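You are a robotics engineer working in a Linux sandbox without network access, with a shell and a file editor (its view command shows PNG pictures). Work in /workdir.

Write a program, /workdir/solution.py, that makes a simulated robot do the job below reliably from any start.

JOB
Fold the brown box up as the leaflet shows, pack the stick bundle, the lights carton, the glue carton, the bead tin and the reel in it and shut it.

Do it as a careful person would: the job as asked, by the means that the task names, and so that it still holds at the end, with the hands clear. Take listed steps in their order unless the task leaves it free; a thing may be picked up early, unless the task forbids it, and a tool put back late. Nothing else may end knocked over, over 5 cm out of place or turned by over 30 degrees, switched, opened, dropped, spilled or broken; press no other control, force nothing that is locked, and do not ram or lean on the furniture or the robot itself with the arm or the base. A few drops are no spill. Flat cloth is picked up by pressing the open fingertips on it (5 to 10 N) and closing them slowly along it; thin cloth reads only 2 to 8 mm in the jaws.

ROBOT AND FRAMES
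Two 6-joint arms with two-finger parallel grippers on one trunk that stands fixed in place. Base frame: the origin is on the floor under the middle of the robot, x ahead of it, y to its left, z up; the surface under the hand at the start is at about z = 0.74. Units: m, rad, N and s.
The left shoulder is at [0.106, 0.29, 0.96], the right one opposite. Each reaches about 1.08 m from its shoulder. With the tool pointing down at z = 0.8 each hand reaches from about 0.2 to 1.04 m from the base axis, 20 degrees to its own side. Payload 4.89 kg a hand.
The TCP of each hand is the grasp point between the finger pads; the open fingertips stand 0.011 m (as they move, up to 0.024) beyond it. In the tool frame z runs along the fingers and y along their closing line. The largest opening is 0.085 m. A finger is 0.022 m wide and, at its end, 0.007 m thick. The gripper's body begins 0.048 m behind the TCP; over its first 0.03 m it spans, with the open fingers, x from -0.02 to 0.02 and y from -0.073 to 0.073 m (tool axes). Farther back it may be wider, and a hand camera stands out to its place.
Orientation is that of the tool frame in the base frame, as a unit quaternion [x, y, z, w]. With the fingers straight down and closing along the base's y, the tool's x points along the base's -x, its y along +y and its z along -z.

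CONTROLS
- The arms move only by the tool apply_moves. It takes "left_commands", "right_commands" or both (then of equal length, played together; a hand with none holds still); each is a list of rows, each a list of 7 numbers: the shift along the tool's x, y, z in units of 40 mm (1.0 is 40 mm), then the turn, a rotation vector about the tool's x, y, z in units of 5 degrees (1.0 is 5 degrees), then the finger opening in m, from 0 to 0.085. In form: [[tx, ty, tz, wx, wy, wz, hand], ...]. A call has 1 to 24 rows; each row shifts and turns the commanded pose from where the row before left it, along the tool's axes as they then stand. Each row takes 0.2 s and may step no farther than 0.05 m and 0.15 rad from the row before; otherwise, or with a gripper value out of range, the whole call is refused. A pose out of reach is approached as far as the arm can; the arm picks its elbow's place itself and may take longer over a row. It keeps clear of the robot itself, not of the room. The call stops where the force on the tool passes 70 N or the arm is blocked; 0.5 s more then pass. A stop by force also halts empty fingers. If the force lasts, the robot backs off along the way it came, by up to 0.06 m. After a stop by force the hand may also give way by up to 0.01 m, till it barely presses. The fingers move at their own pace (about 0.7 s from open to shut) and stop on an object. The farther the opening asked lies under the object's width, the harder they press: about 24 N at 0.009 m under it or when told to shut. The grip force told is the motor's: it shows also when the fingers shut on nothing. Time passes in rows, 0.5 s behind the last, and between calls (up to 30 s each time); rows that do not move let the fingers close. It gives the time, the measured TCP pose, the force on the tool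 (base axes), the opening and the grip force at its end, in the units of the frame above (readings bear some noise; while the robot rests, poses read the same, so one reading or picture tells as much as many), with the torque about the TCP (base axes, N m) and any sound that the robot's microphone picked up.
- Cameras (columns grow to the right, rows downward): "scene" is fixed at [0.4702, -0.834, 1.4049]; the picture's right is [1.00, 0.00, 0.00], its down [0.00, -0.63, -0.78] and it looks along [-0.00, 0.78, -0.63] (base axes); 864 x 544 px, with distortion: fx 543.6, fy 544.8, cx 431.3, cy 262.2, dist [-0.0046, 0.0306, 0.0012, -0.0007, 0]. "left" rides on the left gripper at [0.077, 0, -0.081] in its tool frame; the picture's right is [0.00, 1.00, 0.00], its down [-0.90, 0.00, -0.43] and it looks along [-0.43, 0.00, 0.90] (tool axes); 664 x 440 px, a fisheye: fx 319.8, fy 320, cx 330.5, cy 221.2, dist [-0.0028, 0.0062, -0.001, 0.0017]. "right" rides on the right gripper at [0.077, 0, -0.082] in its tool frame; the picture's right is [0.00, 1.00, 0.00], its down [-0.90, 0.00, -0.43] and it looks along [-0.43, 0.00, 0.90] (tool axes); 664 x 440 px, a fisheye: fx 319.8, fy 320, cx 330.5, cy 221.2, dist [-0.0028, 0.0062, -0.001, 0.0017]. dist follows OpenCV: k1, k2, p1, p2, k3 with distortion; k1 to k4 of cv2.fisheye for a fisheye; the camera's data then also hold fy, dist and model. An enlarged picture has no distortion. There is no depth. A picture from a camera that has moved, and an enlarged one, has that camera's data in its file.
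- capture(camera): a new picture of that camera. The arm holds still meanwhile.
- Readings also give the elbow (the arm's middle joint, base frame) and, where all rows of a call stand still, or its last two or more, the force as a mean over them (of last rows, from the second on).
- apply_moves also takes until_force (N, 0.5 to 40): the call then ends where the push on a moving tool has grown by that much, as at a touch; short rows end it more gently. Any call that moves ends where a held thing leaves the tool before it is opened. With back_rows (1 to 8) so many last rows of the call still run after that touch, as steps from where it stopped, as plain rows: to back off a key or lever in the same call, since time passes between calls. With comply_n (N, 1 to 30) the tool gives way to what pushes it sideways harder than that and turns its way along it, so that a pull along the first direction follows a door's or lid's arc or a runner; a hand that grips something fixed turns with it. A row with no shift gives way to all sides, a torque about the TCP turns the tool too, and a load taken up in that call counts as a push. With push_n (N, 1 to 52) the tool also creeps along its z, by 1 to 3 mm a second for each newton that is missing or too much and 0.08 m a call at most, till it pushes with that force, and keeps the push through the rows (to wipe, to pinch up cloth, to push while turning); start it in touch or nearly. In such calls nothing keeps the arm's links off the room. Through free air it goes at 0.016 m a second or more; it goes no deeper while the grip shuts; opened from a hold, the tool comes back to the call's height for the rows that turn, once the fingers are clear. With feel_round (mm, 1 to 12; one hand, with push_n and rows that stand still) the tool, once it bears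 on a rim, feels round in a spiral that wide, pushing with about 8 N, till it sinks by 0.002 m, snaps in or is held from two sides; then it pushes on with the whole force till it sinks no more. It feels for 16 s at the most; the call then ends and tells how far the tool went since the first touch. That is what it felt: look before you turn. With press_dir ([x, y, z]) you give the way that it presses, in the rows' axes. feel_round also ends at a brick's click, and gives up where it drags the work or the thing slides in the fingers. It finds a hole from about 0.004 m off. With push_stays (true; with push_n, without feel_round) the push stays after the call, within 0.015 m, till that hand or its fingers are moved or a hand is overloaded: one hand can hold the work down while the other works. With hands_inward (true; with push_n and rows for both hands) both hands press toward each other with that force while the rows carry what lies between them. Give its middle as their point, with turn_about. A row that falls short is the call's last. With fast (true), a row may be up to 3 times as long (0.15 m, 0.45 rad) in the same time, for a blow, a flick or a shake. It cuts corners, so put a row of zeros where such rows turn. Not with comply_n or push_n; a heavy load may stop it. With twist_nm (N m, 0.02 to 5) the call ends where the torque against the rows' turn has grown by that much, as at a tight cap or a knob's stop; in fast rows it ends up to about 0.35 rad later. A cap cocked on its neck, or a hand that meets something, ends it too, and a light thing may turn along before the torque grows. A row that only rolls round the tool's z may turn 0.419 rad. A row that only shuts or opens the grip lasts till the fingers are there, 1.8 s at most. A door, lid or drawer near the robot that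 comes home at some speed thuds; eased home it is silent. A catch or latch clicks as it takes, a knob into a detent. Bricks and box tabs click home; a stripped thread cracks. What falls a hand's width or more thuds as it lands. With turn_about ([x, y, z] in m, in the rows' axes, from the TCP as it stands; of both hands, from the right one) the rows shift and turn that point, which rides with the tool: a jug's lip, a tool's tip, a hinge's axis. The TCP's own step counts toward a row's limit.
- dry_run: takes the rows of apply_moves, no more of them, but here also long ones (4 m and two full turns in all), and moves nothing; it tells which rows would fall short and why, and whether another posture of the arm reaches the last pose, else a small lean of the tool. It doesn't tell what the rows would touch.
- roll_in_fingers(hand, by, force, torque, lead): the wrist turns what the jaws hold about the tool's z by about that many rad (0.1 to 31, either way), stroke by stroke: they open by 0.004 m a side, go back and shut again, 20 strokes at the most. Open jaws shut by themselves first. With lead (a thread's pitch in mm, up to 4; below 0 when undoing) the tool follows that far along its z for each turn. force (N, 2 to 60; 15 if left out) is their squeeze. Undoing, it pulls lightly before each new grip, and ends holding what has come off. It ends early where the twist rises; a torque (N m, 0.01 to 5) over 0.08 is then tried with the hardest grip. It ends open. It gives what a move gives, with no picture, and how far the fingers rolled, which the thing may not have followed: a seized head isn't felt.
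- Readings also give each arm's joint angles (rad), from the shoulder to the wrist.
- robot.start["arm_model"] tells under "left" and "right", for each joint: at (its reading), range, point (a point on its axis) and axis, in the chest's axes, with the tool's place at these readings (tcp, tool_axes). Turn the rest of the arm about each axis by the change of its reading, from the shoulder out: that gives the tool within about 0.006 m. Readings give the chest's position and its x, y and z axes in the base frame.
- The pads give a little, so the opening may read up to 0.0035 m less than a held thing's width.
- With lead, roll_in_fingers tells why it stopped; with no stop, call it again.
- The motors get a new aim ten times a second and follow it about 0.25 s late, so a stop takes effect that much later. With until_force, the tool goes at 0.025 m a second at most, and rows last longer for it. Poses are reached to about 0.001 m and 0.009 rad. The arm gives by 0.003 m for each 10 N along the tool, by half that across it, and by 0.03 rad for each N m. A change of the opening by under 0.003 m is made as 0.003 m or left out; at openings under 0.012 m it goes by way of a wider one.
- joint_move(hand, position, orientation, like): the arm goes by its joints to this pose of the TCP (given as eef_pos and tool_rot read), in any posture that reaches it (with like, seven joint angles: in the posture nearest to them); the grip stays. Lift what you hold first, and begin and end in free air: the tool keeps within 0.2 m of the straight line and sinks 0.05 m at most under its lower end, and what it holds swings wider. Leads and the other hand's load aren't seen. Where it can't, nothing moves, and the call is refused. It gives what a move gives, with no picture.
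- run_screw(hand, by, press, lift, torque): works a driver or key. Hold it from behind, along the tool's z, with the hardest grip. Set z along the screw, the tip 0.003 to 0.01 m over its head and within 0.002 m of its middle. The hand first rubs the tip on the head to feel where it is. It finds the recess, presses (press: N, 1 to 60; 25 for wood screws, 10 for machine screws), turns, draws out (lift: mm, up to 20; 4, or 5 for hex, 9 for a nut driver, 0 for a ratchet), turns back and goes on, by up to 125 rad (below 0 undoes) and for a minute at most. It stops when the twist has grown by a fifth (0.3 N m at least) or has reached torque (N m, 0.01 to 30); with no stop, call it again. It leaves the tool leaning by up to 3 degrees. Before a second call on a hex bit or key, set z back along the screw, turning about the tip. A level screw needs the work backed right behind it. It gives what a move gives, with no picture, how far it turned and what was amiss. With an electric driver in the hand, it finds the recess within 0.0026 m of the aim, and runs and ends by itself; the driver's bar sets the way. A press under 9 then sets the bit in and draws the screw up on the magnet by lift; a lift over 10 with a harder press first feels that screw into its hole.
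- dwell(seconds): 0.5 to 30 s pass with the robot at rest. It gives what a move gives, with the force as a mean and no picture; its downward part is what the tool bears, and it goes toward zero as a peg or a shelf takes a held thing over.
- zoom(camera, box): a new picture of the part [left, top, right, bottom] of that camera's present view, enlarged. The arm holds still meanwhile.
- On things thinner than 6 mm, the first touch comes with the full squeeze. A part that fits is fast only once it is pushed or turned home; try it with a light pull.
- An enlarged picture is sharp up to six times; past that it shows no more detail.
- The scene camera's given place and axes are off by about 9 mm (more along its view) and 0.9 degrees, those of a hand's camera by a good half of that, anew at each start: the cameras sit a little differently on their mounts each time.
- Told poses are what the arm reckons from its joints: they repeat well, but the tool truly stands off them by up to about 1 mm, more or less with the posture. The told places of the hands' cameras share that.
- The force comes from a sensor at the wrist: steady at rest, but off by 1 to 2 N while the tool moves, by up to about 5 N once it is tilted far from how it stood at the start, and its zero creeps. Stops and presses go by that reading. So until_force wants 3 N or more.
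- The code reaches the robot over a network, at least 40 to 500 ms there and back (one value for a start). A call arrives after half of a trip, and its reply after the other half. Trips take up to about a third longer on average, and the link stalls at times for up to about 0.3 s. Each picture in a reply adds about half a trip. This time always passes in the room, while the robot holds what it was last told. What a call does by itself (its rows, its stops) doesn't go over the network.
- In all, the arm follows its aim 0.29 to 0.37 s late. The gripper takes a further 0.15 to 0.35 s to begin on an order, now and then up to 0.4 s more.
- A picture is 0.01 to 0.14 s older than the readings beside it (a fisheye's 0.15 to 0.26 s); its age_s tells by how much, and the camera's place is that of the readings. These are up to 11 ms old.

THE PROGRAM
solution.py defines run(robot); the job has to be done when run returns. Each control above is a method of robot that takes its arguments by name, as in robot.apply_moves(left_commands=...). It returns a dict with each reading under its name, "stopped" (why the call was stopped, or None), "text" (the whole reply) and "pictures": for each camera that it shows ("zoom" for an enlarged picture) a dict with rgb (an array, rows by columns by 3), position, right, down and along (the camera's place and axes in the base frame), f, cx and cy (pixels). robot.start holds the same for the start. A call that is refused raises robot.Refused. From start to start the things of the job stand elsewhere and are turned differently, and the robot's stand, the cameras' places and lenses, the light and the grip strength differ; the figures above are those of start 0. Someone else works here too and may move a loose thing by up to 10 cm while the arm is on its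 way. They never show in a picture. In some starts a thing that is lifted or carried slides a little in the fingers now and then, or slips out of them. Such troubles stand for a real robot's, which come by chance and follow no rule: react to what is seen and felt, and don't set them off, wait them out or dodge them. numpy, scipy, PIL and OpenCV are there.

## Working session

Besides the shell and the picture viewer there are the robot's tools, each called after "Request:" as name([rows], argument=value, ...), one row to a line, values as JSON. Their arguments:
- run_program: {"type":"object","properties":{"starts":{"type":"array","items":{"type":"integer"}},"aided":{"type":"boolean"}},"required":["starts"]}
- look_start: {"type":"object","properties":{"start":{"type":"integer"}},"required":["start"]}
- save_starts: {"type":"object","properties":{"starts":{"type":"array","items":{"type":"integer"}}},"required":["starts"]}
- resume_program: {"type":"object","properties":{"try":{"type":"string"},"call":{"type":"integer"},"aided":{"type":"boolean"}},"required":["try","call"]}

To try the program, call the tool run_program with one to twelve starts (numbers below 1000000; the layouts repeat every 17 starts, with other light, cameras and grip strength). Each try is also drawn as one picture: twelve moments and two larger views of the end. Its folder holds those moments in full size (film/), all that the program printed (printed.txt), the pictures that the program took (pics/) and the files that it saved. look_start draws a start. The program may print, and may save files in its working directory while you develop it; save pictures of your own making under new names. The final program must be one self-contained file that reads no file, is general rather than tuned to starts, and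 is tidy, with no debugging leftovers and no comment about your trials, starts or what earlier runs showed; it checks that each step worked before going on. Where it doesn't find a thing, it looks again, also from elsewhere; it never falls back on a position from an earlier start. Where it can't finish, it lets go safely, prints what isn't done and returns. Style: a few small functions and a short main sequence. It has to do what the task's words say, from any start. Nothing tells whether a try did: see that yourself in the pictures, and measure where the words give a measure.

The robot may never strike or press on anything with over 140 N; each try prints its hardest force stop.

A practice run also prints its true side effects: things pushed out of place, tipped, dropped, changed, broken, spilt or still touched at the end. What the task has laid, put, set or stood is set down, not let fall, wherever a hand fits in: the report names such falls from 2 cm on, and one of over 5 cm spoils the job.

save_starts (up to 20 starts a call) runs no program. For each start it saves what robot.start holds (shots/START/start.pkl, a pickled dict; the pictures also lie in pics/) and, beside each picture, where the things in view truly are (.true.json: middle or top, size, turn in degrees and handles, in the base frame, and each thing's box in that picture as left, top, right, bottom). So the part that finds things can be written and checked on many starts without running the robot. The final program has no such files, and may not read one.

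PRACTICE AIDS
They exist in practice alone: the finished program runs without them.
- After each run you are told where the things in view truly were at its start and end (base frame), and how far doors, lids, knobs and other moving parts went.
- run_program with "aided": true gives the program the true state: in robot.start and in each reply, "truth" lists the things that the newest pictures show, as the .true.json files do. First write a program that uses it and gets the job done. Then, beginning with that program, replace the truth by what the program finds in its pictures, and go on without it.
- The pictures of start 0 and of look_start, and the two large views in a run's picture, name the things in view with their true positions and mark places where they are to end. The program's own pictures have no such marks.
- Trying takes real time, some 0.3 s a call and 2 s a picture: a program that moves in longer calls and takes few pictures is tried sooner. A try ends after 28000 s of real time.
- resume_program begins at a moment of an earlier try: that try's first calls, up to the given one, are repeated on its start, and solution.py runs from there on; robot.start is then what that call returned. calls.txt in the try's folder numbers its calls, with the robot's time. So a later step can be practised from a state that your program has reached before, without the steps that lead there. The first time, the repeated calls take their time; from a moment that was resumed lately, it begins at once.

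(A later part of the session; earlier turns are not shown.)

View /tmp/a.png

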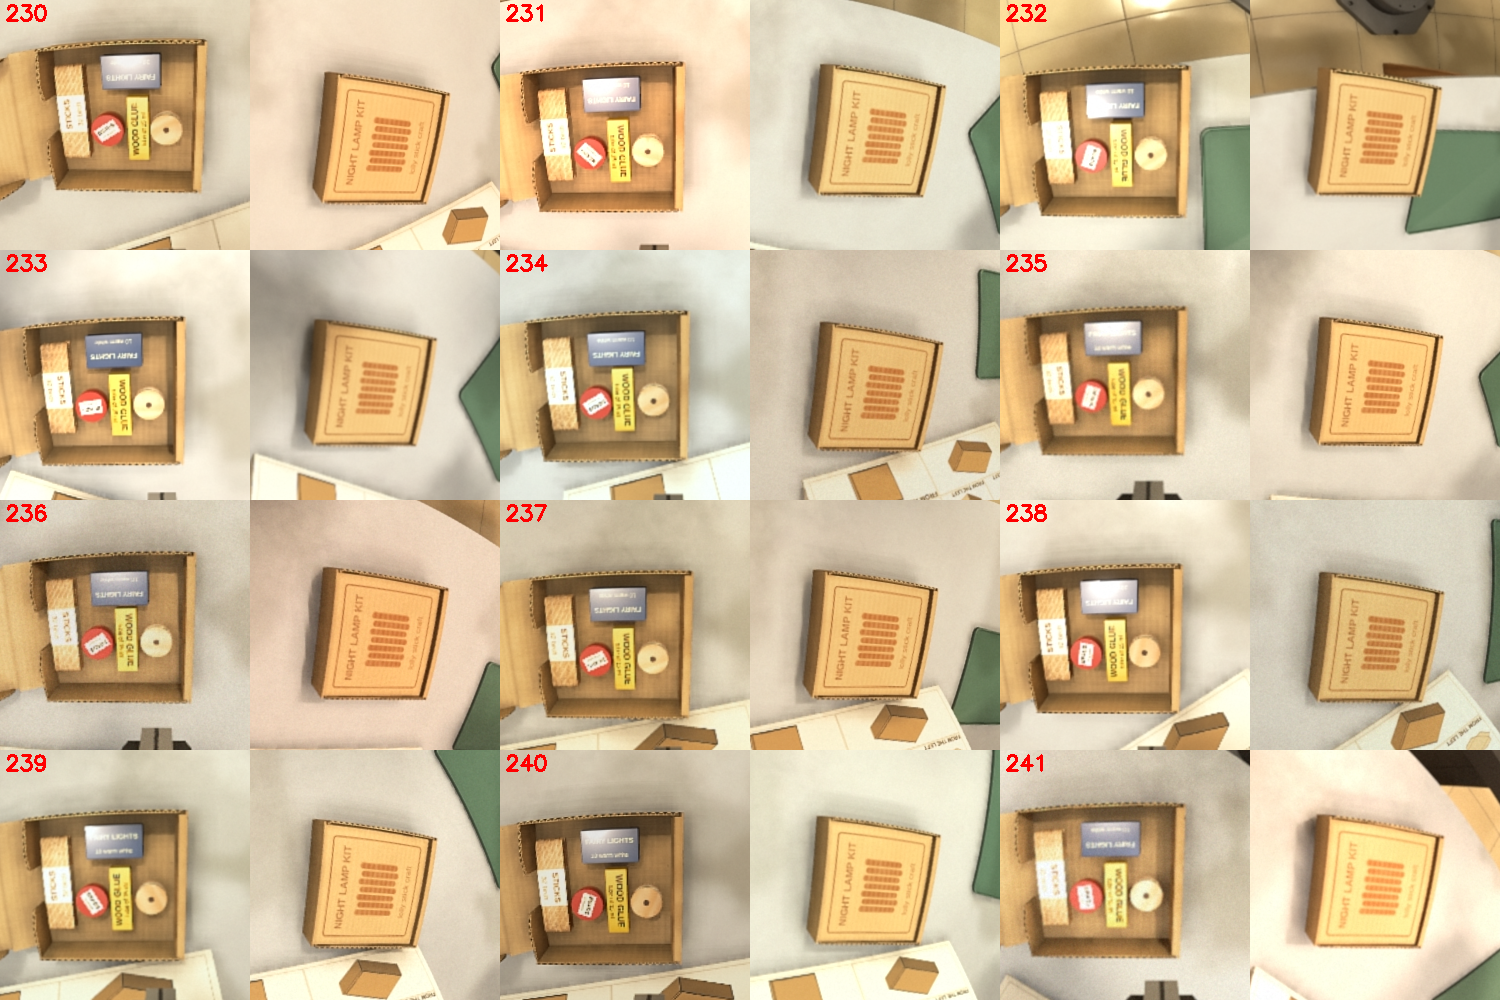

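Request:
run_program(starts=[242,243,244,245,246,247,248,249,250,251,252,253])

```text
start 242: the program ran to its end; ended at 1262 s after 491 calls; force stops 0; side effects: none; picture: runs/079_start242/film.png
truly, at the start (base frame, m): brown box middle [0.435, -0.137, 0.741], turned -149.0 degrees; stick bundle middle [0.523, 0.383, 0.754], turned 16.0 degrees; brown box inside top [0.436, -0.139, 0.743], turned -149.0 degrees; lights carton middle [0.543, 0.313, 0.754], turned 16.0 degrees; glue carton middle [0.561, 0.25, 0.753], turned 16.0 degrees; bead tin middle [0.54, 0.174, 0.753], turned 16.0 degrees; reel middle [0.62, 0.197, 0.754], turned 16.0 degrees; brown box leaflet middle [0.797, -0.135, 0.873], turned -71.0 degrees; green picking tray middle [0.551, 0.287, 0.745], turned 16.0 degrees; brown box left back ear middle [0.584, -0.179, 0.741], turned to 0.0 degrees (shut 90.0, open 0.0); brown box left side middle [0.527, -0.083, 0.741], turned to -0.0 degrees (shut 90.0, open 0.0); brown box left lid wing middle [0.632, -0.279, 0.741], turned to 0.0 degrees (shut 90.0, open 0.0); brown box back wall middle [0.492, -0.234, 0.741], turned to -0.0 degrees (shut 90.0, open 0.0); brown box lid middle [0.547, -0.326, 0.741], turned to 0.0 degrees (shut 90.0, open 0.0); brown box left front ear middle [0.47, 0.014, 0.741], turned to -0.0 degrees (shut 90.0, open 0.0); brown box lid flap middle [0.6, -0.414, 0.741], turned to 0.0 degrees (shut 90.0, open 0.0)
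truly, at the end (base frame, m): brown box middle [0.442, -0.139, 0.741], turned -149.0 degrees; brown box inside top [0.443, -0.141, 0.743], turned -149.0 degrees; brown box wall top middle [0.399, -0.068, 0.792], turned to 92.1 degrees (shut 90.0, open 0.0); brown box front wall middle [0.397, -0.065, 0.767], turned to 89.4 degrees (shut 90.0, open 0.0); brown box inner wall middle [0.401, -0.071, 0.767], turned to 87.1 degrees (shut 90.0, open 0.0); brown box lid flap middle [0.403, -0.075, 0.767], turned to 85.7 degrees (shut 90.0, open 0.0); brown box back wall middle [0.488, -0.214, 0.767], turned to 87.6 degrees (shut 90.0, open 0.0); brown box right back ear middle [0.44, -0.238, 0.767], turned to 89.4 degrees (shut 90.0, open 0.0); brown box lid middle [0.446, -0.146, 0.79], turned to 94.0 degrees (shut 90.0, open 0.0); brown box right lid wing middle [0.38, -0.182, 0.77], turned to 94.0 degrees (shut 90.0, open 0.0); brown box right side middle [0.372, -0.182, 0.767], turned to 89.5 degrees (shut 90.0, open 0.0); brown box left side middle [0.512, -0.097, 0.767], turned to 89.5 degrees (shut 90.0, open 0.0); brown box leaflet middle [0.797, -0.135, 0.873], turned -71.0 degrees; green picking tray middle [0.551, 0.287, 0.745], turned 16.0 degrees
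truly, parts that move: brown box left back ear turns from 90 (shut) to 0 (open) degrees: 0 at the start, -11.5 to 146.6 on the way, 89.4 at the end; brown box left side turns from 90 (shut) to 0 (open) degrees: -0 at the start, -0 to 140.2 on the way, 89.5 at the end; brown box left lid wing turns from 90 (shut) to 0 (open) degrees: 0 at the start, 0 to 156.8 on the way, 93.3 at the end; brown box back wall turns from 90 (shut) to 0 (open) degrees: -0 at the start, -0.3 to 90.5 on the way, 87.6 at the end; brown box lid turns from 90 (shut) to 0 (open) degrees: 0 at the start, -0.1 to 94 on the way, 94 at the end; brown box left front ear turns from 90 (shut) to 0 (open) degrees: -0 at the start, -11.5 to 146.7 on the way, 89.6 at the end; brown box lid flap turns from 90 (shut) to 0 (open) degrees: 0 at the start, 0 to 96.8 on the way, 85.7 at the end; brown box right lid wing turns from 90 (shut) to 0 (open) degrees: 0 at the start, 0 to 158 on the way, 94 at the end

start 243: the program ran to its end; ended at 1349 s after 547 calls; force stops 0; side effects: none; picture: runs/079_start243/film.png
truly, at the start (base frame, m): brown box middle [0.418, -0.325, 0.741], turned -172.0 degrees; stick bundle middle [0.512, 0.041, 0.754], turned -147.0 degrees; brown box inside top [0.419, -0.327, 0.743], turned -172.0 degrees; lights carton middle [0.473, 0.102, 0.754], turned -147.0 degrees; glue carton middle [0.437, 0.158, 0.753], turned -147.0 degrees; bead tin middle [0.437, 0.237, 0.753], turned -147.0 degrees; reel middle [0.366, 0.192, 0.754], turned -147.0 degrees; brown box left front ear middle [0.509, -0.199, 0.741], turned to -0.0 degrees (shut 90.0, open 0.0); brown box left side middle [0.525, -0.311, 0.741], turned to -0.0 degrees (shut 90.0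, open 0.0); brown box leaflet middle [0.782, -0.178, 0.873], turned -103.0 degrees; brown box front wall middle [0.403, -0.214, 0.741], turned to -0.0 degrees (shut 90.0, open 0.0); brown box wall top middle [0.399, -0.185, 0.741], turned to -0.0 degrees (shut 90.0, open 0.0); brown box inner wall middle [0.395, -0.157, 0.741], turned to -0.0 degrees (shut 90.0, open 0.0); green picking tray middle [0.458, 0.126, 0.745], turned -147.0 degrees; brown box left back ear middle [0.54, -0.422, 0.741], turned to 0.0 degrees (shut 90.0, open 0.0); brown box back wall middle [0.434, -0.437, 0.741], turned to -0.0 degrees (shut 90.0, open 0.0)
truly, at the end (base frame, m): brown box middle [0.51, -0.256, 0.741], turned -172.0 degrees; brown box inside top [0.51, -0.258, 0.743], turned -172.0 degrees; green picking tray middle [0.458, 0.126, 0.745], turned -147.0 degrees; brown box wall top middle [0.497, -0.174, 0.792], turned to 92.2 degrees (shut 90.0, open 0.0); brown box front wall middle [0.497, -0.17, 0.767], turned to 89.5 degrees (shut 90.0, open 0.0); brown box inner wall middle [0.498, -0.178, 0.767], turned to 87.0 degrees (shut 90.0, open 0.0); brown box lid flap middle [0.499, -0.182, 0.765], turned to 85.3 degrees (shut 90.0, open 0.0); brown box back wall middle [0.522, -0.343, 0.767], turned to 87.7 degrees (shut 90.0, open 0.0); brown box right back ear middle [0.469, -0.347, 0.767], turned to 89.5 degrees (shut 90.0, open 0.0); brown box lid middle [0.511, -0.263, 0.789], turned to 94.4 degrees (shut 90.0, open 0.0); brown box right lid wing middle [0.435, -0.272, 0.77], turned to 93.3 degrees (shut 90.0, open 0.0); brown box right side middle [0.429, -0.268, 0.767], turned to 89.6 degrees (shut 90.0, open 0.0); brown box left side middle [0.59, -0.245, 0.767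], turned to 89.6 degrees (shut 90.0, open 0.0); brown box leaflet middle [0.782, -0.178, 0.873], turned -103.0 degrees
truly, parts that move: brown box left front ear turns from 90 (shut) to 0 (open) degrees: -0 at the start, -12.7 to 145.4 on the way, 89.6 at the end; brown box left side turns from 90 (shut) to 0 (open) degrees: -0 at the start, -0 to 140.7 on the way, 89.6 at the end; brown box front wall turns from 90 (shut) to 0 (open) degrees: -0 at the start, -0 to 92.5 on the way, 89.5 at the end; brown box wall top turns from 90 (shut) to 0 (open) degrees: -0 at the start, -0 to 94.6 on the way, 92.2 at the end; brown box inner wall turns from 90 (shut) to 0 (open) degrees: -0 at the start, -0 to 121.6 on the way, 87 at the end; brown box left back ear turns from 90 (shut) to 0 (open) degrees: 0 at the start, -12.7 to 145.5 on the way, 89.5 at the end; brown box back wall turns from 90 (shut) to 0 (open) degrees: -0 at the start, -0 to 90.5 on the way, 87.7 at the end; brown box lid flap turns from 90 (shut) to 0 (open) degrees: 0 at the start, 0 to 99.6 on the way, 85.3 at the end

start 244: the program ran to its end; ended at 1500 s after 655 calls; force stops 0; side effects: none; picture: runs/079_start244/film.png
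truly, at the start (base frame, m): brown box middle [0.327, -0.289, 0.741], turned 175.0 degrees; stick bundle middle [0.464, -0.006, 0.754], turned -160.0 degrees; brown box inside top [0.327, -0.291, 0.743], turned 175.0 degrees; lights carton middle [0.439, 0.062, 0.754], turned -160.0 degrees; glue carton middle [0.417, 0.124, 0.753], turned -160.0 degrees; bead tin middle [0.433, 0.201, 0.753], turned -160.0 degrees; reel middle [0.354, 0.172, 0.754], turned -160.0 degrees; brown box leaflet middle [0.707, -0.156, 0.873], turned -94.0 degrees; green picking tray middle [0.43, 0.088, 0.745], turned -160.0 degrees; brown box left side middle [0.434, -0.299, 0.741], turned to -0.0 degrees (shut 90.0, open 0.0); brown box left back ear middle [0.424, -0.41, 0.741], turned to 0.0 degrees (shut 90.0, open 0.0); brown box left front ear middle [0.444, -0.187, 0.741], turned to -0.0 degrees (shut 90.0, open 0.0); brown box left lid wing middle [0.404, -0.52, 0.741], turned to 0.0 degrees (shut 90.0, open 0.0)
truly, at the end (base frame, m): brown box middle [0.507, -0.198, 0.741], turned 172.0 degrees; brown box inside top [0.507, -0.199, 0.743], turned 172.0 degrees; green picking tray middle [0.43, 0.088, 0.745], turned -160.0 degrees; brown box wall top middle [0.519, -0.115, 0.792], turned to 92.2 degrees (shut 90.0, open 0.0); brown box front wall middle [0.52, -0.112, 0.767], turned to 89.5 degrees (shut 90.0, open 0.0); brown box right front ear middle [0.467, -0.107, 0.767], turned to 89.6 degrees (shut 90.0, open 0.0); brown box inner wall middle [0.519, -0.119, 0.767], turned to 87.0 degrees (shut 90.0, open 0.0); brown box lid flap middle [0.518, -0.123, 0.767], turned to 85.7 degrees (shut 90.0, open 0.0); brown box back wall middle [0.494, -0.284, 0.767],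 turned to 87.6 degrees (shut 90.0, open 0.0); brown box right back ear middle [0.442, -0.272, 0.767], turned to 89.4 degrees (shut 90.0, open 0.0); brown box leaflet middle [0.707, -0.156, 0.873], turned -94.0 degrees; brown box lid middle [0.506, -0.205, 0.79], turned to 94.0 degrees (shut 90.0, open 0.0); brown box right lid wing middle [0.431, -0.191, 0.77], turned to 92.7 degrees (shut 90.0, open 0.0); brown box right side middle [0.426, -0.186, 0.767], turned to 89.6 degrees (shut 90.0, open 0.0); brown box left side middle [0.588, -0.21, 0.767], turned to 89.6 degrees (shut 90.0, open 0.0)
truly, parts that move: brown box left side turns from 90 (shut) to 0 (open) degrees: -0 at the start, -0 to 141 on the way, 89.6 at the end; brown box left back ear turns from 90 (shut) to 0 (open) degrees: 0 at the start, -13.3 to 146.8 on the way, 89.4 at the end; brown box left front ear turns from 90 (shut) to 0 (open) degrees: -0 at the start, -13.3 to 146.2 on the way, 89.6 at the end; brown box left lid wing turns from 90 (shut) to 0 (open) degrees: 0 at the start, 0 to 157.2 on the way, 93.5 at the end; brown box lid flap turns from 90 (shut) to 0 (open) degrees: 0 at the start, 0 to 97.2 on the way, 85.7 at the end; brown box lid turns from 90 (shut) to 0 (open) degrees: 0 at the start, -0.2 to 94 on the way, 94 at the end; brown box right lid wing turns from 90 (shut) to 0 (open) degrees: 0 at the start, 0 to 155.7 on the way, 92.7 at the end; brown box inner wall turns from 90 (shut) to 0 (open) degrees: -0 at the start, -0 to 122 on the way, 87 at the end

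start 245: the program ran to its end; ended at 1498 s after 604 calls; force stops 0; side effects: none; picture: runs/079_start245/film.png
truly, at the start (base frame, m): brown box middle [0.427, -0.198, 0.741], turned 177.0 degrees; stick bundle middle [0.511, 0.184, 0.754], turned -166.0 degrees; brown box inside top [0.427, -0.2, 0.743], turned 177.0 degrees; lights carton middle [0.493, 0.253, 0.754], turned -166.0 degrees; glue carton middle [0.477, 0.317, 0.753], turned -166.0 degrees; bead tin middle [0.501, 0.393, 0.753], turned -166.0 degrees; reel middle [0.419, 0.372, 0.754], turned -166.0 degrees; brown box leaflet middle [0.681, -0.151, 0.873], turned -79.0 degrees; green picking tray middle [0.486, 0.281, 0.745], turned -166.0 degrees; brown box left front ear middle [0.54, -0.091, 0.741], turned to -0.0 degrees (shut 90.0, open 0.0); brown box wall top middle [0.435, -0.057, 0.741], turned to -0.0 degrees (shut 90.0, open 0.0); brown box front wall middle [0.433, -0.086, 0.741], turned to -0.0 degrees (shut 90.0, open 0.0); brown box inner wall middle [0.436, -0.029, 0.741], turned to -0.0 degrees (shut 90.0, open 0.0); brown box left side middle [0.534, -0.204, 0.741], turned to -0.0 degrees (shut 90.0, open 0.0); brown box right front ear middle [0.326, -0.08, 0.741], turned to -0.0 degrees (shut 90.0, open 0.0); brown box left back ear middle [0.529, -0.315, 0.741], turned to 0.0 degrees (shut 90.0, open 0.0)
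truly, at the end (base frame, m): brown box middle [0.409, -0.007, 0.741], turned -172.0 degrees; brown box inside top [0.409, -0.009, 0.743], turned -172.0 degrees; green picking tray middle [0.486, 0.281, 0.745], turned -166.0 degrees; brown box wall top middle [0.397, 0.075, 0.792], turned to 92.4 degrees (shut 90.0, open 0.0); brown box front wall middle [0.396, 0.079, 0.767], turned to 89.5 degrees (shut 90.0, open 0.0); brown box right front ear middle [0.345, 0.068, 0.767], turned to 89.6 degrees (shut 90.0, open 0.0); brown box inner wall middle [0.398, 0.072, 0.767], turned to 86.8 degrees (shut 90.0, open 0.0); brown box lid flap middle [0.398, 0.067, 0.767], turned to 85.9 degrees (shut 90.0, open 0.0); brown box back wall middle [0.422, -0.094, 0.767], turned to 87.6 degrees (shut 90.0, open 0.0); brown box right back ear middle [0.369, -0.098, 0.767], turned to 89.4 degrees (shut 90.0, open 0.0); brown box leaflet middle [0.681, -0.151, 0.873], turned -79.0 degrees; brown box lid middle [0.41, -0.014, 0.79], turned to 93.8 degrees (shut 90.0, open 0.0); brown box right lid wing middle [0.335, -0.023, 0.77], turned to 94.0 degrees (shut 90.0, open 0.0); brown box right side middle [0.328, -0.019, 0.767], turned to 89.5 degrees (shut 90.0, open 0.0); brown box left lid wing middle [0.485, 0.0, 0.77], turned to 93.6 degrees (shut 90.0, open 0.0); brown box left side middle [0.49, 0.005, 0.767], turned to 89.5 degrees (shut 90.0, open 0.0)
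truly, parts that move: brown box left front ear turns from 90 (shut) to 0 (open) degrees: -0 at the start, -12.3 to 147.9 on the way, 89.6 at the end; brown box wall top turns from 90 (shut) to 0 (open) degrees: -0 at the start, -0 to 94.8 on the way, 92.4 at the end; brown box front wall turns from 90 (shut) to 0 (open) degrees: -0 at the start, -0 to 92.5 on the way, 89.5 at the end; brown box inner wall turns from 90 (shut) to 0 (open) degrees: -0 at the start, -0 to 121.6 on the way, 86.8 at the end; brown box left side turns from 90 (shut) to 0 (open) degrees: -0 at the start, -0 to 140.5 on the way, 89.5 at the end; brown box right front ear turns from 90 (shut) to 0 (open) degrees: -0 at the start, -14.1 to 146.5 on the way, 89.6 at the end; brown box left back ear turns from 90 (shut) to 0 (open) degrees: 0 at the start, -12.2 to 146.2 on the way, 89.4 at the end; brown box lid flap turns from 90 (shut) to 0 (open) degrees: 0 at the start, 0 to 101.4 on the way, 85.9 at the end

start 246: the program ran to its end; ended at 1383 s after 548 calls; force stops 0; side effects: none; picture: runs/079_start246/film.png
truly, at the start (base frame, m): brown box middle [0.409, -0.099, 0.741], turned 174.0 degrees; stick bundle middle [0.314, 0.197, 0.754], turned 103.0 degrees; brown box inside top [0.409, -0.101, 0.743], turned 174.0 degrees; lights carton middle [0.384, 0.213, 0.754], turned 103.0 degrees; glue carton middle [0.448, 0.228, 0.753], turned 103.0 degrees; bead tin middle [0.523, 0.202, 0.753], turned 103.0 degrees; reel middle [0.504, 0.284, 0.754], turned 103.0 degrees; brown box leaflet middle [0.75, -0.083, 0.873], turned -78.0 degrees; brown box left side middle [0.516, -0.11, 0.741], turned to -0.0 degrees (shut 90.0, open 0.0); brown box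 left back ear middle [0.504, -0.221, 0.741], turned to 0.0 degrees (shut 90.0, open 0.0); brown box left front ear middle [0.527, 0.002, 0.741], turned to -0.0 degrees (shut 90.0, open 0.0); brown box back wall middle [0.398, -0.211, 0.741], turned to -0.0 degrees (shut 90.0, open 0.0); brown box left lid wing middle [0.483, -0.33, 0.741], turned to 0.0 degrees (shut 90.0, open 0.0); brown box front wall middle [0.421, 0.013, 0.741], turned to -0.0 degrees (shut 90.0, open 0.0); brown box wall top middle [0.423, 0.041, 0.741], turned to -0.0 degrees (shut 90.0, open 0.0); brown box lid middle [0.387, -0.317, 0.741], turned to 0.0 degrees (shut 90.0, open 0.0)
truly, at the end (base frame, m): brown box middle [0.503, -0.088, 0.741], turned 173.0 degrees; brown box inside top [0.502, -0.09, 0.743], turned 173.0 degrees; green picking tray middle [0.411, 0.219, 0.745], turned 103.0 degrees; brown box wall top middle [0.512, -0.006, 0.792], turned to 92.7 degrees (shut 90.0, open 0.0); brown box front wall middle [0.513, -0.002, 0.767], turned to 89.5 degrees (shut 90.0, open 0.0); brown box right front ear middle [0.46, 0.001, 0.767], turned to 89.6 degrees (shut 90.0, open 0.0); brown box inner wall middle [0.512, -0.009, 0.767], turned to 86.5 degrees (shut 90.0, open 0.0); brown box lid flap middle [0.511, -0.014, 0.767], turned to 85.8 degrees (shut 90.0, open 0.0); brown box back wall middle [0.492, -0.175, 0.767], turned to 87.6 degrees (shut 90.0, open 0.0); brown box right back ear middle [0.44, -0.165, 0.767], turned to 89.4 degrees (shut 90.0, open 0.0); brown box lid middle [0.502, -0.095, 0.79], turned to 93.9 degrees (shut 90.0, open 0.0); brown box right lid wing middle [0.427, -0.084, 0.77], turned to 92.7 degrees (shut 90.0, open 0.0); brown box right side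 middle [0.421, -0.079, 0.767], turned to 89.5 degrees (shut 90.0, open 0.0); brown box left side middle [0.584, -0.098, 0.767], turned to 89.5 degrees (shut 90.0, open 0.0); brown box leaflet middle [0.75, -0.083, 0.873], turned -78.0 degrees
truly, parts that move: brown box left side turns from 90 (shut) to 0 (open) degrees: -0 at the start, -0 to 140.8 on the way, 89.5 at the end; brown box left back ear turns from 90 (shut) to 0 (open) degrees: 0 at the start, -12.8 to 146.4 on the way, 89.4 at the end; brown box left front ear turns from 90 (shut) to 0 (open) degrees: -0 at the start, -12.8 to 146.8 on the way, 89.6 at the end; brown box back wall turns from 90 (shut) to 0 (open) degrees: -0 at the start, -0 to 90.5 on the way, 87.6 at the end; brown box left lid wing turns from 90 (shut) to 0 (open) degrees: 0 at the start, 0 to 155.8 on the way, 92.7 at the end; brown box front wall turns from 90 (shut) to 0 (open) degrees: -0 at the start, -0 to 92.8 on the way, 89.5 at the end; brown box wall top turns from 90 (shut) to 0 (open) degrees: -0 at the start, -0 to 94.9 on the way, 92.7 at the end; brown box lid turns from 90 (shut) to 0 (open) degrees: 0 at the start, -0.2 to 93.9 on the way, 93.9 at the end

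start 247: the program ran to its end; ended at 1346 s after 518 calls; force stops 0; side effects: none; picture: runs/079_start247/film.png
truly, at the start (base frame, m): brown box middle [0.539, -0.273, 0.741], turned 158.0 degrees; stick bundle middle [0.581, 0.115, 0.754], turned -150.0 degrees; brown box inside top [0.538, -0.274, 0.743], turned 158.0 degrees; lights carton middle [0.546, 0.178, 0.754], turned -150.0 degrees; glue carton middle [0.513, 0.235, 0.753], turned -150.0 degrees; bead tin middle [0.516, 0.314, 0.753], turned -150.0 degrees; reel middle [0.443, 0.272, 0.754], turned -150.0 degrees; brown box inner wall middle [0.601, -0.115, 0.741], turned to -0.0 degrees (shut 90.0, open 0.0); brown box wall top middle [0.591, -0.141, 0.741], turned to -0.0 degrees (shut 90.0, open 0.0); brown box front wall middle [0.58, -0.168, 0.741], turned to -0.0 degrees (shut 90.0, open 0.0); brown box leaflet middle [0.845, -0.184, 0.873], turned -86.0 degrees; brown box left front ear middle [0.68, -0.207, 0.741], turned to -0.0 degrees (shut 90.0, open 0.0); brown box right front ear middle [0.481, -0.129, 0.741], turned to -0.0 degrees (shut 90.0, open 0.0); green picking tray middle [0.532, 0.202, 0.745], turned -150.0 degrees; brown box left side middle [0.638, -0.312, 0.741], turned to -0.0 degrees (shut 90.0, open 0.0); brown box right side middle [0.439, -0.233, 0.741], turned to -0.0 degrees (shut 90.0, open 0.0)
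truly, at the end (base frame, m): brown box middle [0.573, -0.233, 0.741], turned 159.0 degrees; brown box inside top [0.573, -0.234, 0.743], turned 159.0 degrees; brown box wall top middle [0.603, -0.155, 0.792], turned to 92.3 degrees (shut 90.0, open 0.0); brown box front wall middle [0.604, -0.152, 0.767], turned to 89.5 degrees (shut 90.0, open 0.0); brown box inner wall middle [0.601, -0.158, 0.767], turned to 86.9 degrees (shut 90.0, open 0.0); brown box lid flap middle [0.6, -0.162, 0.767], turned to 85.9 degrees (shut 90.0, open 0.0); green picking tray middle [0.532, 0.202, 0.745], turned -150.0 degrees; brown box back wall middle [0.542, -0.315, 0.767], turned to 87.6 degrees (shut 90.0, open 0.0); brown box right back ear middle [0.494, -0.292, 0.767], turned to 89.4 degrees (shut 90.0, open 0.0); brown box leaflet middle [0.845, -0.184, 0.873], turned -86.0 degrees; brown box lid middle [0.571, -0.239, 0.79], turned to 93.9 degrees (shut 90.0, open 0.0); brown box right lid wing middle [0.501, -0.21, 0.77], turned to 94.0 degrees (shut 90.0, open 0.0); brown box right side middle [0.497, -0.204, 0.767], turned to 89.5 degrees (shut 90.0, open 0.0); brown box left side middle [0.65, -0.262, 0.767], turned to 89.5 degrees (shut 90.0, open 0.0)
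truly, parts that move: brown box inner wall turns from 90 (shut) to 0 (open) degrees: -0 at the start, -0 to 121.4 on the way, 86.9 at the end; brown box wall top turns from 90 (shut) to 0 (open) degrees: -0 at the start, -0 to 94.8 on the way, 92.3 at the end; brown box front wall turns from 90 (shut) to 0 (open) degrees: -0 at the start, -0 to 92.7 on the way, 89.5 at the end; brown box left front ear turns from 90 (shut) to 0 (open) degrees: -0 at the start, -14.7 to 145.7 on the way, 89.6 at the end; brown box right front ear turns from 90 (shut) to 0 (open) degrees: -0 at the start, -13.9 to 147.5 on the way, 89.6 at the end; brown box left side turns from 90 (shut) to 0 (open) degrees: -0 at the start, -0 to 141.7 on the way, 89.5 at the end; brown box right side turns from 90 (shut) to 0 (open) degrees: -0 at the start, -0 to 141.3 on the way, 89.5 at the end; brown box lid flap turns from 90 (shut) to 0 (open) degrees: 0 at the start, 0 to 98.3 on the way, 85.9 at the end

start 248: the program ran to its end; ended at 1405 s after 551 calls; force stops 0; side effects: none; picture: runs/079_start248/film.png
truly, at the start (base frame, m): brown box middle [0.464, -0.13, 0.741], turned 179.0 degrees; stick bundle middle [0.568, 0.344, 0.754], turned -45.0 degrees; brown box inside top [0.464, -0.132, 0.743], turned 179.0 degrees; lights carton middle [0.517, 0.293, 0.754], turned -45.0 degrees; glue carton middle [0.471, 0.246, 0.753], turned -45.0 degrees; bead tin middle [0.394, 0.228, 0.753], turned -45.0 degrees; reel middle [0.454, 0.169, 0.754], turned -45.0 degrees; brown box left front ear middle [0.572, -0.019, 0.741], turned to -0.0 degrees (shut 90.0, open 0.0); brown box left side middle [0.571, -0.131, 0.741], turned to -0.0 degrees (shut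 90.0, open 0.0); brown box front wall middle [0.465, -0.018, 0.741], turned to -0.0 degrees (shut 90.0, open 0.0); brown box wall top middle [0.465, 0.011, 0.741], turned to -0.0 degrees (shut 90.0, open 0.0); brown box inner wall middle [0.465, 0.04, 0.741], turned to -0.0 degrees (shut 90.0, open 0.0); brown box leaflet middle [0.779, -0.181, 0.873], turned -104.0 degrees; brown box left back ear middle [0.57, -0.243, 0.741], turned to 0.0 degrees (shut 90.0, open 0.0); brown box right front ear middle [0.358, -0.017, 0.741], turned to -0.0 degrees (shut 90.0, open 0.0); brown box right side middle [0.356, -0.129, 0.741], turned to -0.0 degrees (shut 90.0, open 0.0)
truly, at the end (base frame, m): brown box middle [0.474, -0.065, 0.741], turned -180.0 degrees; brown box inside top [0.474, -0.066, 0.743], turned -180.0 degrees; green picking tray middle [0.498, 0.273, 0.745], turned -45.0 degrees; brown box wall top middle [0.474, 0.019, 0.792], turned to 92.5 degrees (shut 90.0, open 0.0); brown box front wall middle [0.474, 0.022, 0.767], turned to 89.5 degrees (shut 90.0, open 0.0); brown box inner wall middle [0.474, 0.015, 0.767], turned to 86.7 degrees (shut 90.0, open 0.0); brown box lid flap middle [0.474, 0.01, 0.766], turned to 85.6 degrees (shut 90.0, open 0.0); brown box back wall middle [0.475, -0.152, 0.767], turned to 87.7 degrees (shut 90.0, open 0.0); brown box right back ear middle [0.422, -0.148, 0.767], turned to 89.4 degrees (shut 90.0, open 0.0); brown box lid middle [0.474, -0.072, 0.79], turned to 94.1 degrees (shut 90.0, open 0.0); brown box right lid wing middle [0.399, -0.069, 0.77], turned to 93.8 degrees (shut 90.0, open 0.0); brown box right side middle [0.393, -0.065, 0.767], turned to 89.6 degrees (shut 90.0, open 0.0); brown box left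 lid wing middle [0.55, -0.069, 0.77], turned to 94.0 degrees (shut 90.0, open 0.0); brown box left side middle [0.556, -0.064, 0.767], turned to 89.6 degrees (shut 90.0, open 0.0); brown box leaflet middle [0.779, -0.181, 0.873], turned -104.0 degrees
truly, parts that move: brown box left front ear turns from 90 (shut) to 0 (open) degrees: -0 at the start, -10.9 to 147.6 on the way, 89.6 at the end; brown box left side turns from 90 (shut) to 0 (open) degrees: -0 at the start, -0 to 139.8 on the way, 89.6 at the end; brown box front wall turns from 90 (shut) to 0 (open) degrees: -0 at the start, -0 to 92.8 on the way, 89.5 at the end; brown box wall top turns from 90 (shut) to 0 (open) degrees: -0 at the start, -0 to 94.9 on the way, 92.5 at the end; brown box inner wall turns from 90 (shut) to 0 (open) degrees: -0 at the start, -0 to 121.2 on the way, 86.7 at the end; brown box left back ear turns from 90 (shut) to 0 (open) degrees: 0 at the start, -10.8 to 144.8 on the way, 89.4 at the end; brown box right front ear turns from 90 (shut) to 0 (open) degrees: -0 at the start, -13.1 to 146.2 on the way, 89.6 at the end; brown box right side turns from 90 (shut) to 0 (open) degrees: -0 at the start, -0 to 140.9 on the way, 89.6 at the end

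start 249: the program ran to its end; ended at 1864 s after 674 calls; force stops 0; side effects: none; picture: runs/079_start249/film.png
truly, at the start (base frame, m): brown box middle [0.834, -0.206, 0.741], turned -151.0 degrees; stick bundle middle [0.489, 0.216, 0.754], turned 39.0 degrees; brown box inside top [0.834, -0.208, 0.743], turned -151.0 degrees; lights carton middle [0.534, 0.16, 0.754], turned 39.0 degrees; glue carton middle [0.575, 0.109, 0.753], turned 39.0 degrees; bead tin middle [0.585, 0.03, 0.753], turned 39.0 degrees; reel middle [0.65, 0.083, 0.754], turned 39.0 degrees; brown box right side middle [0.74, -0.258, 0.741], turned to -0.0 degrees (shut 90.0, open 0.0); brown box right back ear middle [0.793, -0.356, 0.741], turned to 0.0 degrees (shut 90.0, open 0.0); brown box right front ear middle [0.686, -0.159, 0.741], turned to -0.0 degrees (shut 90.0, open 0.0); brown box right lid wing middle [0.855, -0.448, 0.741], turned to 0.0 degrees (shut 90.0, open 0.0); brown box back wall middle [0.887, -0.305, 0.741], turned to -0.0 degrees (shut 90.0, open 0.0); green picking tray middle [0.551, 0.139, 0.745], turned 39.0 degrees; brown box front wall middle [0.78, -0.108, 0.741], turned to -0.0 degrees (shut 90.0, open 0.0); brown box wall top middle [0.766, -0.082, 0.741], turned to -0.0 degrees (shut 90.0, open 0.0); brown box lid middle [0.939, -0.399, 0.741], turned to 0.0 degrees (shut 90.0, open 0.0)
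truly, at the end (base frame, m): brown box middle [0.654, -0.109, 0.741], turned -150.0 degrees; brown box inside top [0.655, -0.111, 0.743], turned -150.0 degrees; green picking tray middle [0.551, 0.139, 0.745], turned 39.0 degrees; brown box wall top middle [0.612, -0.037, 0.792], turned to 91.6 degrees (shut 90.0, open 0.0); brown box front wall middle [0.61, -0.034, 0.767], turned to 89.4 degrees (shut 90.0, open 0.0); brown box inner wall middle [0.614, -0.041, 0.767], turned to 87.6 degrees (shut 90.0, open 0.0); brown box back wall middle [0.698, -0.185, 0.767], turned to 87.7 degrees (shut 90.0, open 0.0); brown box right back ear middle [0.65, -0.208, 0.767], turned to 89.5 degrees (shut 90.0, open 0.0); brown box lid middle [0.658, -0.116, 0.789], turned to 94.5 degrees (shut 90.0, open 0.0); brown box right lid wing middle [0.591, -0.152, 0.769], turned to 92.9 degrees (shut 90.0, open 0.0); brown box right side middle [0.583, -0.151, 0.767], turned to 89.6 degrees (shut 90.0, open 0.0); brown box left side middle [0.725, -0.068, 0.767], turned to 89.6 degrees (shut 90.0, open 0.0)
truly, parts that move: brown box right side turns from 90 (shut) to 0 (open) degrees: -0 at the start, -0 to 140.1 on the way, 89.6 at the end; brown box right back ear turns from 90 (shut) to 0 (open) degrees: 0 at the start, -11.4 to 144.8 on the way, 89.5 at the end; brown box right front ear turns from 90 (shut) to 0 (open) degrees: -0 at the start, -11.4 to 147.2 on the way, 89.6 at the end; brown box right lid wing turns from 90 (shut) to 0 (open) degrees: 0 at the start, 0 to 156.1 on the way, 92.9 at the end; brown box back wall turns from 90 (shut) to 0 (open) degrees: -0 at the start, -0 to 90.5 on the way, 87.7 at the end; brown box front wall turns from 90 (shut) to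 0 (open) degrees: -0 at the start, -0 to 92.9 on the way, 89.4 at the end; brown box wall top turns from 90 (shut) to 0 (open) degrees: -0 at the start, -0 to 94.1 on the way, 91.6 at the end; brown box lid turns from 90 (shut) to 0 (open) degrees: 0 at the start, -0.1 to 94.5 on the way, 94.5 at the end

start 250: the program ran to its end; ended at 1524 s after 586 calls; force stops 0; side effects: none; picture: runs/079_start250/film.png
truly, at the start (base frame, m): brown box middle [0.393, -0.272, 0.741], turned -159.0 degrees; stick bundle middle [0.462, 0.218, 0.754], turned -24.0 degrees; brown box inside top [0.393, -0.274, 0.743], turned -159.0 degrees; lights carton middle [0.433, 0.152, 0.754], turned -24.0 degrees; glue carton middle [0.406, 0.092, 0.753], turned -24.0 degrees; bead tin middle [0.34, 0.048, 0.753], turned -24.0 degrees; reel middle [0.416, 0.014, 0.754], turned -24.0 degrees; brown box leaflet middle [0.756, -0.168, 0.873], turned -93.0 degrees; brown box left back ear middle [0.532, -0.339, 0.741], turned to 0.0 degrees (shut 90.0, open 0.0); brown box left lid wing middle [0.561, -0.447, 0.741], turned to 0.0 degrees (shut 90.0, open 0.0); brown box left side middle [0.493, -0.235, 0.741], turned to -0.0 degrees (shut 90.0, open 0.0); green picking tray middle [0.421, 0.127, 0.745], turned -24.0 degrees; brown box back wall middle [0.432, -0.377, 0.741], turned to -0.0 degrees (shut 90.0, open 0.0); brown box lid middle [0.47, -0.478, 0.741], turned to 0.0 degrees (shut 90.0, open 0.0); brown box left front ear middle [0.453, -0.129, 0.741], turned to -0.0 degrees (shut 90.0, open 0.0); brown box lid flap middle [0.505, -0.573, 0.741], turned to 0.0 degrees (shut 90.0, open 0.0)
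truly, at the end (base frame, m): brown box middle [0.504, -0.252, 0.741], turned -170.0 degrees; brown box inside top [0.504, -0.254, 0.743], turned -170.0 degrees; green picking tray middle [0.421, 0.127, 0.745], turned -24.0 degrees; brown box wall top middle [0.489, -0.17, 0.792], turned to 92.2 degrees (shut 90.0, open 0.0); brown box front wall middle [0.488, -0.166, 0.767], turned to 89.5 degrees (shut 90.0, open 0.0); brown box inner wall middle [0.49, -0.173, 0.767], turned to 87.0 degrees (shut 90.0, open 0.0); brown box lid flap middle [0.49, -0.178, 0.767], turned to 85.8 degrees (shut 90.0, open 0.0); brown box back wall middle [0.519, -0.338, 0.767], turned to 87.6 degrees (shut 90.0, open 0.0); brown box right back ear middle [0.466, -0.343, 0.767], turned to 89.4 degrees (shut 90.0, open 0.0); brown box lid middle [0.505, -0.259, 0.79], turned to 94.0 degrees (shut 90.0, open 0.0); brown box right lid wing middle [0.43, -0.269, 0.77], turned to 94.3 degrees (shut 90.0, open 0.0); brown box right side middle [0.423, -0.266, 0.767], turned to 89.5 degrees (shut 90.0, open 0.0); brown box left lid wing middle [0.579, -0.243, 0.77], turned to 93.5 degrees (shut 90.0, open 0.0); brown box left side middle [0.584, -0.237, 0.767], turned to 89.5 degrees (shut 90.0, open 0.0); brown box leaflet middle [0.756, -0.168, 0.873], turned -93.0 degrees
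truly, parts that move: brown box left back ear turns from 90 (shut) to 0 (open) degrees: 0 at the start, -11.5 to 148.1 on the way, 89.4 at the end; brown box left lid wing turns from 90 (shut) to 0 (open) degrees: 0 at the start, 0 to 157 on the way, 93.5 at the end; brown box left side turns from 90 (shut) to 0 (open) degrees: -0 at the start, -0 to 140.1 on the way, 89.5 at the end; brown box back wall turns from 90 (shut) to 0 (open) degrees: -0 at the start, -0 to 90.5 on the way, 87.6 at the end; brown box lid turns from 90 (shut) to 0 (open) degrees: 0 at the start, -0.1 to 94 on the way, 94 at the end; brown box left front ear turns from 90 (shut) to 0 (open) degrees: -0 at the start, -11.5 to 148 on the way, 89.6 at the end; brown box lid flap turns from 90 (shut) to 0 (open) degrees: 0 at the start, 0 to 97.3 on the way, 85.8 at the end; brown box right lid wing turns from 90 (shut) to 0 (open) degrees: 0 at the start, 0 to 158.5 on the way, 94.3 at the end

start 251: the program ran to its end; ended at 1352 s after 575 calls; force stops 0; side effects: none; picture: runs/079_start251/film.png
truly, at the start (base frame, m): brown box middle [0.442, -0.114, 0.741], turned 154.0 degrees; stick bundle middle [0.438, 0.361, 0.754], turned -2.0 degrees; brown box inside top [0.441, -0.115, 0.743], turned 154.0 degrees; lights carton middle [0.435, 0.289, 0.754], turned -2.0 degrees; glue carton middle [0.433, 0.223, 0.753], turned -2.0 degrees; bead tin middle [0.389, 0.157, 0.753], turned -2.0 degrees; reel middle [0.473, 0.155, 0.754], turned -2.0 degrees; brown box left side middle [0.538, -0.161, 0.741], turned to -0.0 degrees (shut 90.0, open 0.0); brown box leaflet middle [0.73, -0.014, 0.873], turned -84.0 degrees; brown box left front ear middle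 [0.588, -0.061, 0.741], turned to -0.0 degrees (shut 90.0, open 0.0); brown box front wall middle [0.492, -0.013, 0.741], turned to -0.0 degrees (shut 90.0, open 0.0); brown box left back ear middle [0.488, -0.262, 0.741], turned to 0.0 degrees (shut 90.0, open 0.0); brown box wall top middle [0.505, 0.013, 0.741], turned to -0.0 degrees (shut 90.0, open 0.0); brown box inner wall middle [0.517, 0.038, 0.741], turned to -0.0 degrees (shut 90.0, open 0.0); brown box back wall middle [0.392, -0.215, 0.741], turned to -0.0 degrees (shut 90.0, open 0.0); brown box right side middle [0.346, -0.066, 0.741], turned to -0.0 degrees (shut 90.0, open 0.0)
truly, at the end (base frame, m): brown box middle [0.524, -0.094, 0.741], turned 168.0 degrees; brown box inside top [0.524, -0.095, 0.743], turned 168.0 degrees; brown box wall top middle [0.542, -0.012, 0.792], turned to 91.7 degrees (shut 90.0, open 0.0); green picking tray middle [0.434, 0.261, 0.745], turned -2.0 degrees; brown box front wall middle [0.543, -0.009, 0.767], turned to 89.4 degrees (shut 90.0, open 0.0); brown box leaflet middle [0.73, -0.014, 0.873], turned -84.0 degrees; brown box inner wall middle [0.541, -0.016, 0.767], turned to 87.5 degrees (shut 90.0, open 0.0); brown box lid flap middle [0.54, -0.02, 0.766], turned to 85.6 degrees (shut 90.0, open 0.0); brown box back wall middle [0.505, -0.179, 0.767], turned to 87.7 degrees (shut 90.0, open 0.0); brown box right back ear middle [0.454, -0.164, 0.767], turned to 89.4 degrees (shut 90.0, open 0.0); brown box lid middle [0.523, -0.1, 0.79], turned to 94.2 degrees (shut 90.0, open 0.0); brown box right lid wing middle [0.449, -0.082, 0.77], turned to 93.7 degrees (shut 90.0, open 0.0); brown box right side middle [0.444, -0.076, 0.767], turned to 89.6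 degrees (shut 90.0, open 0.0); brown box left side middle [0.604, -0.111, 0.767], turned to 89.6 degrees (shut 90.0, open 0.0)
truly, parts that move: brown box left side turns from 90 (shut) to 0 (open) degrees: -0 at the start, -0 to 140.9 on the way, 89.6 at the end; brown box left front ear turns from 90 (shut) to 0 (open) degrees: -0 at the start, -13 to 147.3 on the way, 89.6 at the end; brown box front wall turns from 90 (shut) to 0 (open) degrees: -0 at the start, -0 to 93 on the way, 89.4 at the end; brown box left back ear turns from 90 (shut) to 0 (open) degrees: 0 at the start, -13 to 145.7 on the way, 89.4 at the end; brown box wall top turns from 90 (shut) to 0 (open) degrees: -0 at the start, -0 to 94.7 on the way, 91.7 at the end; brown box inner wall turns from 90 (shut) to 0 (open) degrees: -0 at the start, -0 to 121.6 on the way, 87.5 at the end; brown box back wall turns from 90 (shut) to 0 (open) degrees: -0 at the start, -0 to 90.5 on the way, 87.7 at the end; brown box right side turns from 90 (shut) to 0 (open) degrees: -0 at the start, -0 to 140.3 on the way, 89.6 at the end

start 252: the program ran to its end; ended at 1314 s after 519 calls; force stops 0; side effects: none; picture: runs/079_start252/film.png
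truly, at the start (base frame, m): brown box middle [0.475, -0.282, 0.741], turned -179.0 degrees; stick bundle middle [0.429, 0.234, 0.754], turned 40.0 degrees; brown box inside top [0.475, -0.284, 0.743], turned -179.0 degrees; lights carton middle [0.476, 0.179, 0.754], turned 40.0 degrees; glue carton middle [0.518, 0.129, 0.753], turned 40.0 degrees; bead tin middle [0.529, 0.05, 0.753], turned 40.0 degrees; reel middle [0.593, 0.104, 0.754], turned 40.0 degrees; green picking tray middle [0.494, 0.158, 0.745], turned 40.0 degrees; brown box left side middle [0.582, -0.279, 0.741], turned to -0.0 degrees (shut 90.0, open 0.0); brown box left back ear middle [0.584, -0.391, 0.741], turned to 0.0 degrees (shut 90.0, open 0.0); brown box left front ear middle [0.579, -0.167, 0.741], turned to -0.0 degrees (shut 90.0, open 0.0); brown box back wall middle [0.477, -0.394, 0.741], turned to -0.0 degrees (shut 90.0, open 0.0); brown box front wall middle [0.472, -0.17, 0.741], turned to -0.0 degrees (shut 90.0, open 0.0); brown box wall top middle [0.471, -0.141, 0.741], turned to -0.0 degrees (shut 90.0, open 0.0); brown box right side middle [0.367, -0.285, 0.741], turned to -0.0 degrees (shut 90.0, open 0.0); brown box inner wall middle [0.47, -0.112, 0.741], turned to -0.0 degrees (shut 90.0, open 0.0)
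truly, at the end (base frame, m): brown box middle [0.542, -0.245, 0.741], turned 178.0 degrees; brown box inside top [0.542, -0.246, 0.743], turned 178.0 degrees; green picking tray middle [0.494, 0.158, 0.745], turned 40.0 degrees; brown box wall top middle [0.545, -0.161, 0.792], turned to 91.9 degrees (shut 90.0, open 0.0); brown box front wall middle [0.545, -0.158, 0.767], turned to 89.4 degrees (shut 90.0, open 0.0); brown box right front ear middle [0.493, -0.159, 0.767], turned to 89.6 degrees (shut 90.0, open 0.0); brown box inner wall middle [0.545, -0.165, 0.767], turned to 87.3 degrees (shut 90.0, open 0.0); brown box lid flap middle [0.545, -0.17, 0.766], turned to 85.5 degrees (shut 90.0, open 0.0); brown box back wall middle [0.539, -0.332, 0.767], turned to 87.7 degrees (shut 90.0, open 0.0); brown box right back ear middle [0.486, -0.326, 0.767], turned to 89.5 degrees (shut 90.0, open 0.0); brown box lid middle [0.542, -0.252, 0.79], turned to 94.3 degrees (shut 90.0, open 0.0); brown box right lid wing middle [0.466, -0.246, 0.77], turned to 93.1 degrees (shut 90.0, open 0.0); brown box right side middle [0.461, -0.242, 0.767], turned to 89.6 degrees (shut 90.0, open 0.0); brown box left lid wing middle [0.618, -0.252, 0.77], turned to 92.7 degrees (shut 90.0, open 0.0); brown box left side middle [0.624, -0.248, 0.767], turned to 89.6 degrees (shut 90.0, open 0.0); brown box leaflet middle [0.854, -0.204, 0.873], turned -100.0 degrees
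truly, parts that move: brown box left side turns from 90 (shut) to 0 (open) degrees: -0 at the start, -0 to 139.8 on the way, 89.6 at the end; brown box left back ear turns from 90 (shut) to 0 (open) degrees: 0 at the start, -10.8 to 146.1 on the way, 89.5 at the end; brown box left front ear turns from 90 (shut) to 0 (open) degrees: -0 at the start, -10.9 to 145.9 on the way, 89.6 at the end; brown box back wall turns from 90 (shut) to 0 (open) degrees: -0 at the start, -0 to 90.5 on the way, 87.7 at the end; brown box front wall turns from 90 (shut) to 0 (open) degrees: -0 at the start, -0 to 92.6 on the way, 89.4 at the end; brown box wall top turns from 90 (shut) to 0 (open) degrees: -0 at the start, -0 to 94.4 on the way, 91.9 at the end; brown box right side turns from 90 (shut) to 0 (open) degrees: -0 at the start, -0 to 142.1 on the way, 89.6 at the end; brown box inner wall turns from 90 (shut) to 0 (open) degrees: -0 at the start, -0 to 121.9 on the way, 87.3 at the end

start 253: the program ran to its end; ended at 1474 s after 582 calls; force stops 0; side effects: none; picture: runs/079_start253/film.png
truly, at the start (base frame, m): brown box middle [0.567, -0.274, 0.741], turned -173.0 degrees; stick bundle middle [0.64, 0.289, 0.754], turned 1.0 degrees; brown box inside top [0.568, -0.276, 0.743], turned -173.0 degrees; lights carton middle [0.641, 0.217, 0.754], turned 1.0 degrees; glue carton middle [0.641, 0.151, 0.753], turned 1.0 degrees; bead tin middle [0.6, 0.083, 0.753], turned 1.0 degrees; reel middle [0.684, 0.084, 0.754], turned 1.0 degrees; green picking tray middle [0.641, 0.189, 0.745], turned 1.0 degrees; brown box leaflet middle [0.855, -0.249, 0.873], turned -84.0 degrees; brown box left side middle [0.674, -0.261, 0.741], turned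 to -0.0 degrees (shut 90.0, open 0.0); brown box left front ear middle [0.659, -0.149, 0.741], turned to -0.0 degrees (shut 90.0, open 0.0); brown box front wall middle [0.553, -0.163, 0.741], turned to -0.0 degrees (shut 90.0, open 0.0); brown box left back ear middle [0.688, -0.372, 0.741], turned to 0.0 degrees (shut 90.0, open 0.0); brown box wall top middle [0.55, -0.134, 0.741], turned to -0.0 degrees (shut 90.0, open 0.0); brown box back wall middle [0.582, -0.386, 0.741], turned to -0.0 degrees (shut 90.0, open 0.0); brown box inner wall middle [0.546, -0.106, 0.741], turned to -0.0 degrees (shut 90.0, open 0.0)
truly, at the end (base frame, m): brown box middle [0.559, -0.236, 0.741], turned -172.0 degrees; brown box inside top [0.559, -0.237, 0.743], turned -172.0 degrees; brown box wall top middle [0.547, -0.153, 0.792], turned to 91.6 degrees (shut 90.0, open 0.0); brown box front wall middle [0.547, -0.15, 0.767], turned to 89.4 degrees (shut 90.0, open 0.0); brown box inner wall middle [0.548, -0.157, 0.767], turned to 87.6 degrees (shut 90.0, open 0.0); brown box lid flap middle [0.548, -0.161, 0.767], turned to 85.7 degrees (shut 90.0, open 0.0); green picking tray middle [0.641, 0.189, 0.745], turned 1.0 degrees; brown box back wall middle [0.572, -0.322, 0.767], turned to 87.6 degrees (shut 90.0, open 0.0); brown box right back ear middle [0.518, -0.326, 0.767], turned to 89.4 degrees (shut 90.0, open 0.0); brown box lid middle [0.56, -0.243, 0.79], turned to 94.1 degrees (shut 90.0, open 0.0); brown box right lid wing middle [0.484, -0.251, 0.77], turned to 92.7 degrees (shut 90.0, open 0.0); brown box right side middle [0.478, -0.248, 0.767], turned to 89.6 degrees (shut 90.0, open 0.0); brown box left side middle [0.64, -0.224, 0.767], turned to 89.6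 degrees (shut 90.0, open 0.0); brown box leaflet middle [0.855, -0.249, 0.873], turned -84.0 degrees
truly, parts that move: brown box left side turns from 90 (shut) to 0 (open) degrees: -0 at the start, -0 to 140.8 on the way, 89.6 at the end; brown box left front ear turns from 90 (shut) to 0 (open) degrees: -0 at the start, -12.9 to 144.6 on the way, 89.6 at the end; brown box front wall turns from 90 (shut) to 0 (open) degrees: -0 at the start, -0 to 92.4 on the way, 89.4 at the end; brown box left back ear turns from 90 (shut) to 0 (open) degrees: 0 at the start, -12.9 to 147.2 on the way, 89.4 at the end; brown box wall top turns from 90 (shut) to 0 (open) degrees: -0 at the start, -0 to 94.4 on the way, 91.6 at the end; brown box back wall turns from 90 (shut) to 0 (open) degrees: -0 at the start, -0.1 to 90.5 on the way, 87.6 at the end; brown box inner wall turns from 90 (shut) to 0 (open) degrees: -0 at the start, -0 to 121.2 on the way, 87.6 at the end; brown box lid flap turns from 90 (shut) to 0 (open) degrees: 0 at the start, 0 to 98.1 on the way, 85.7 at the end
```

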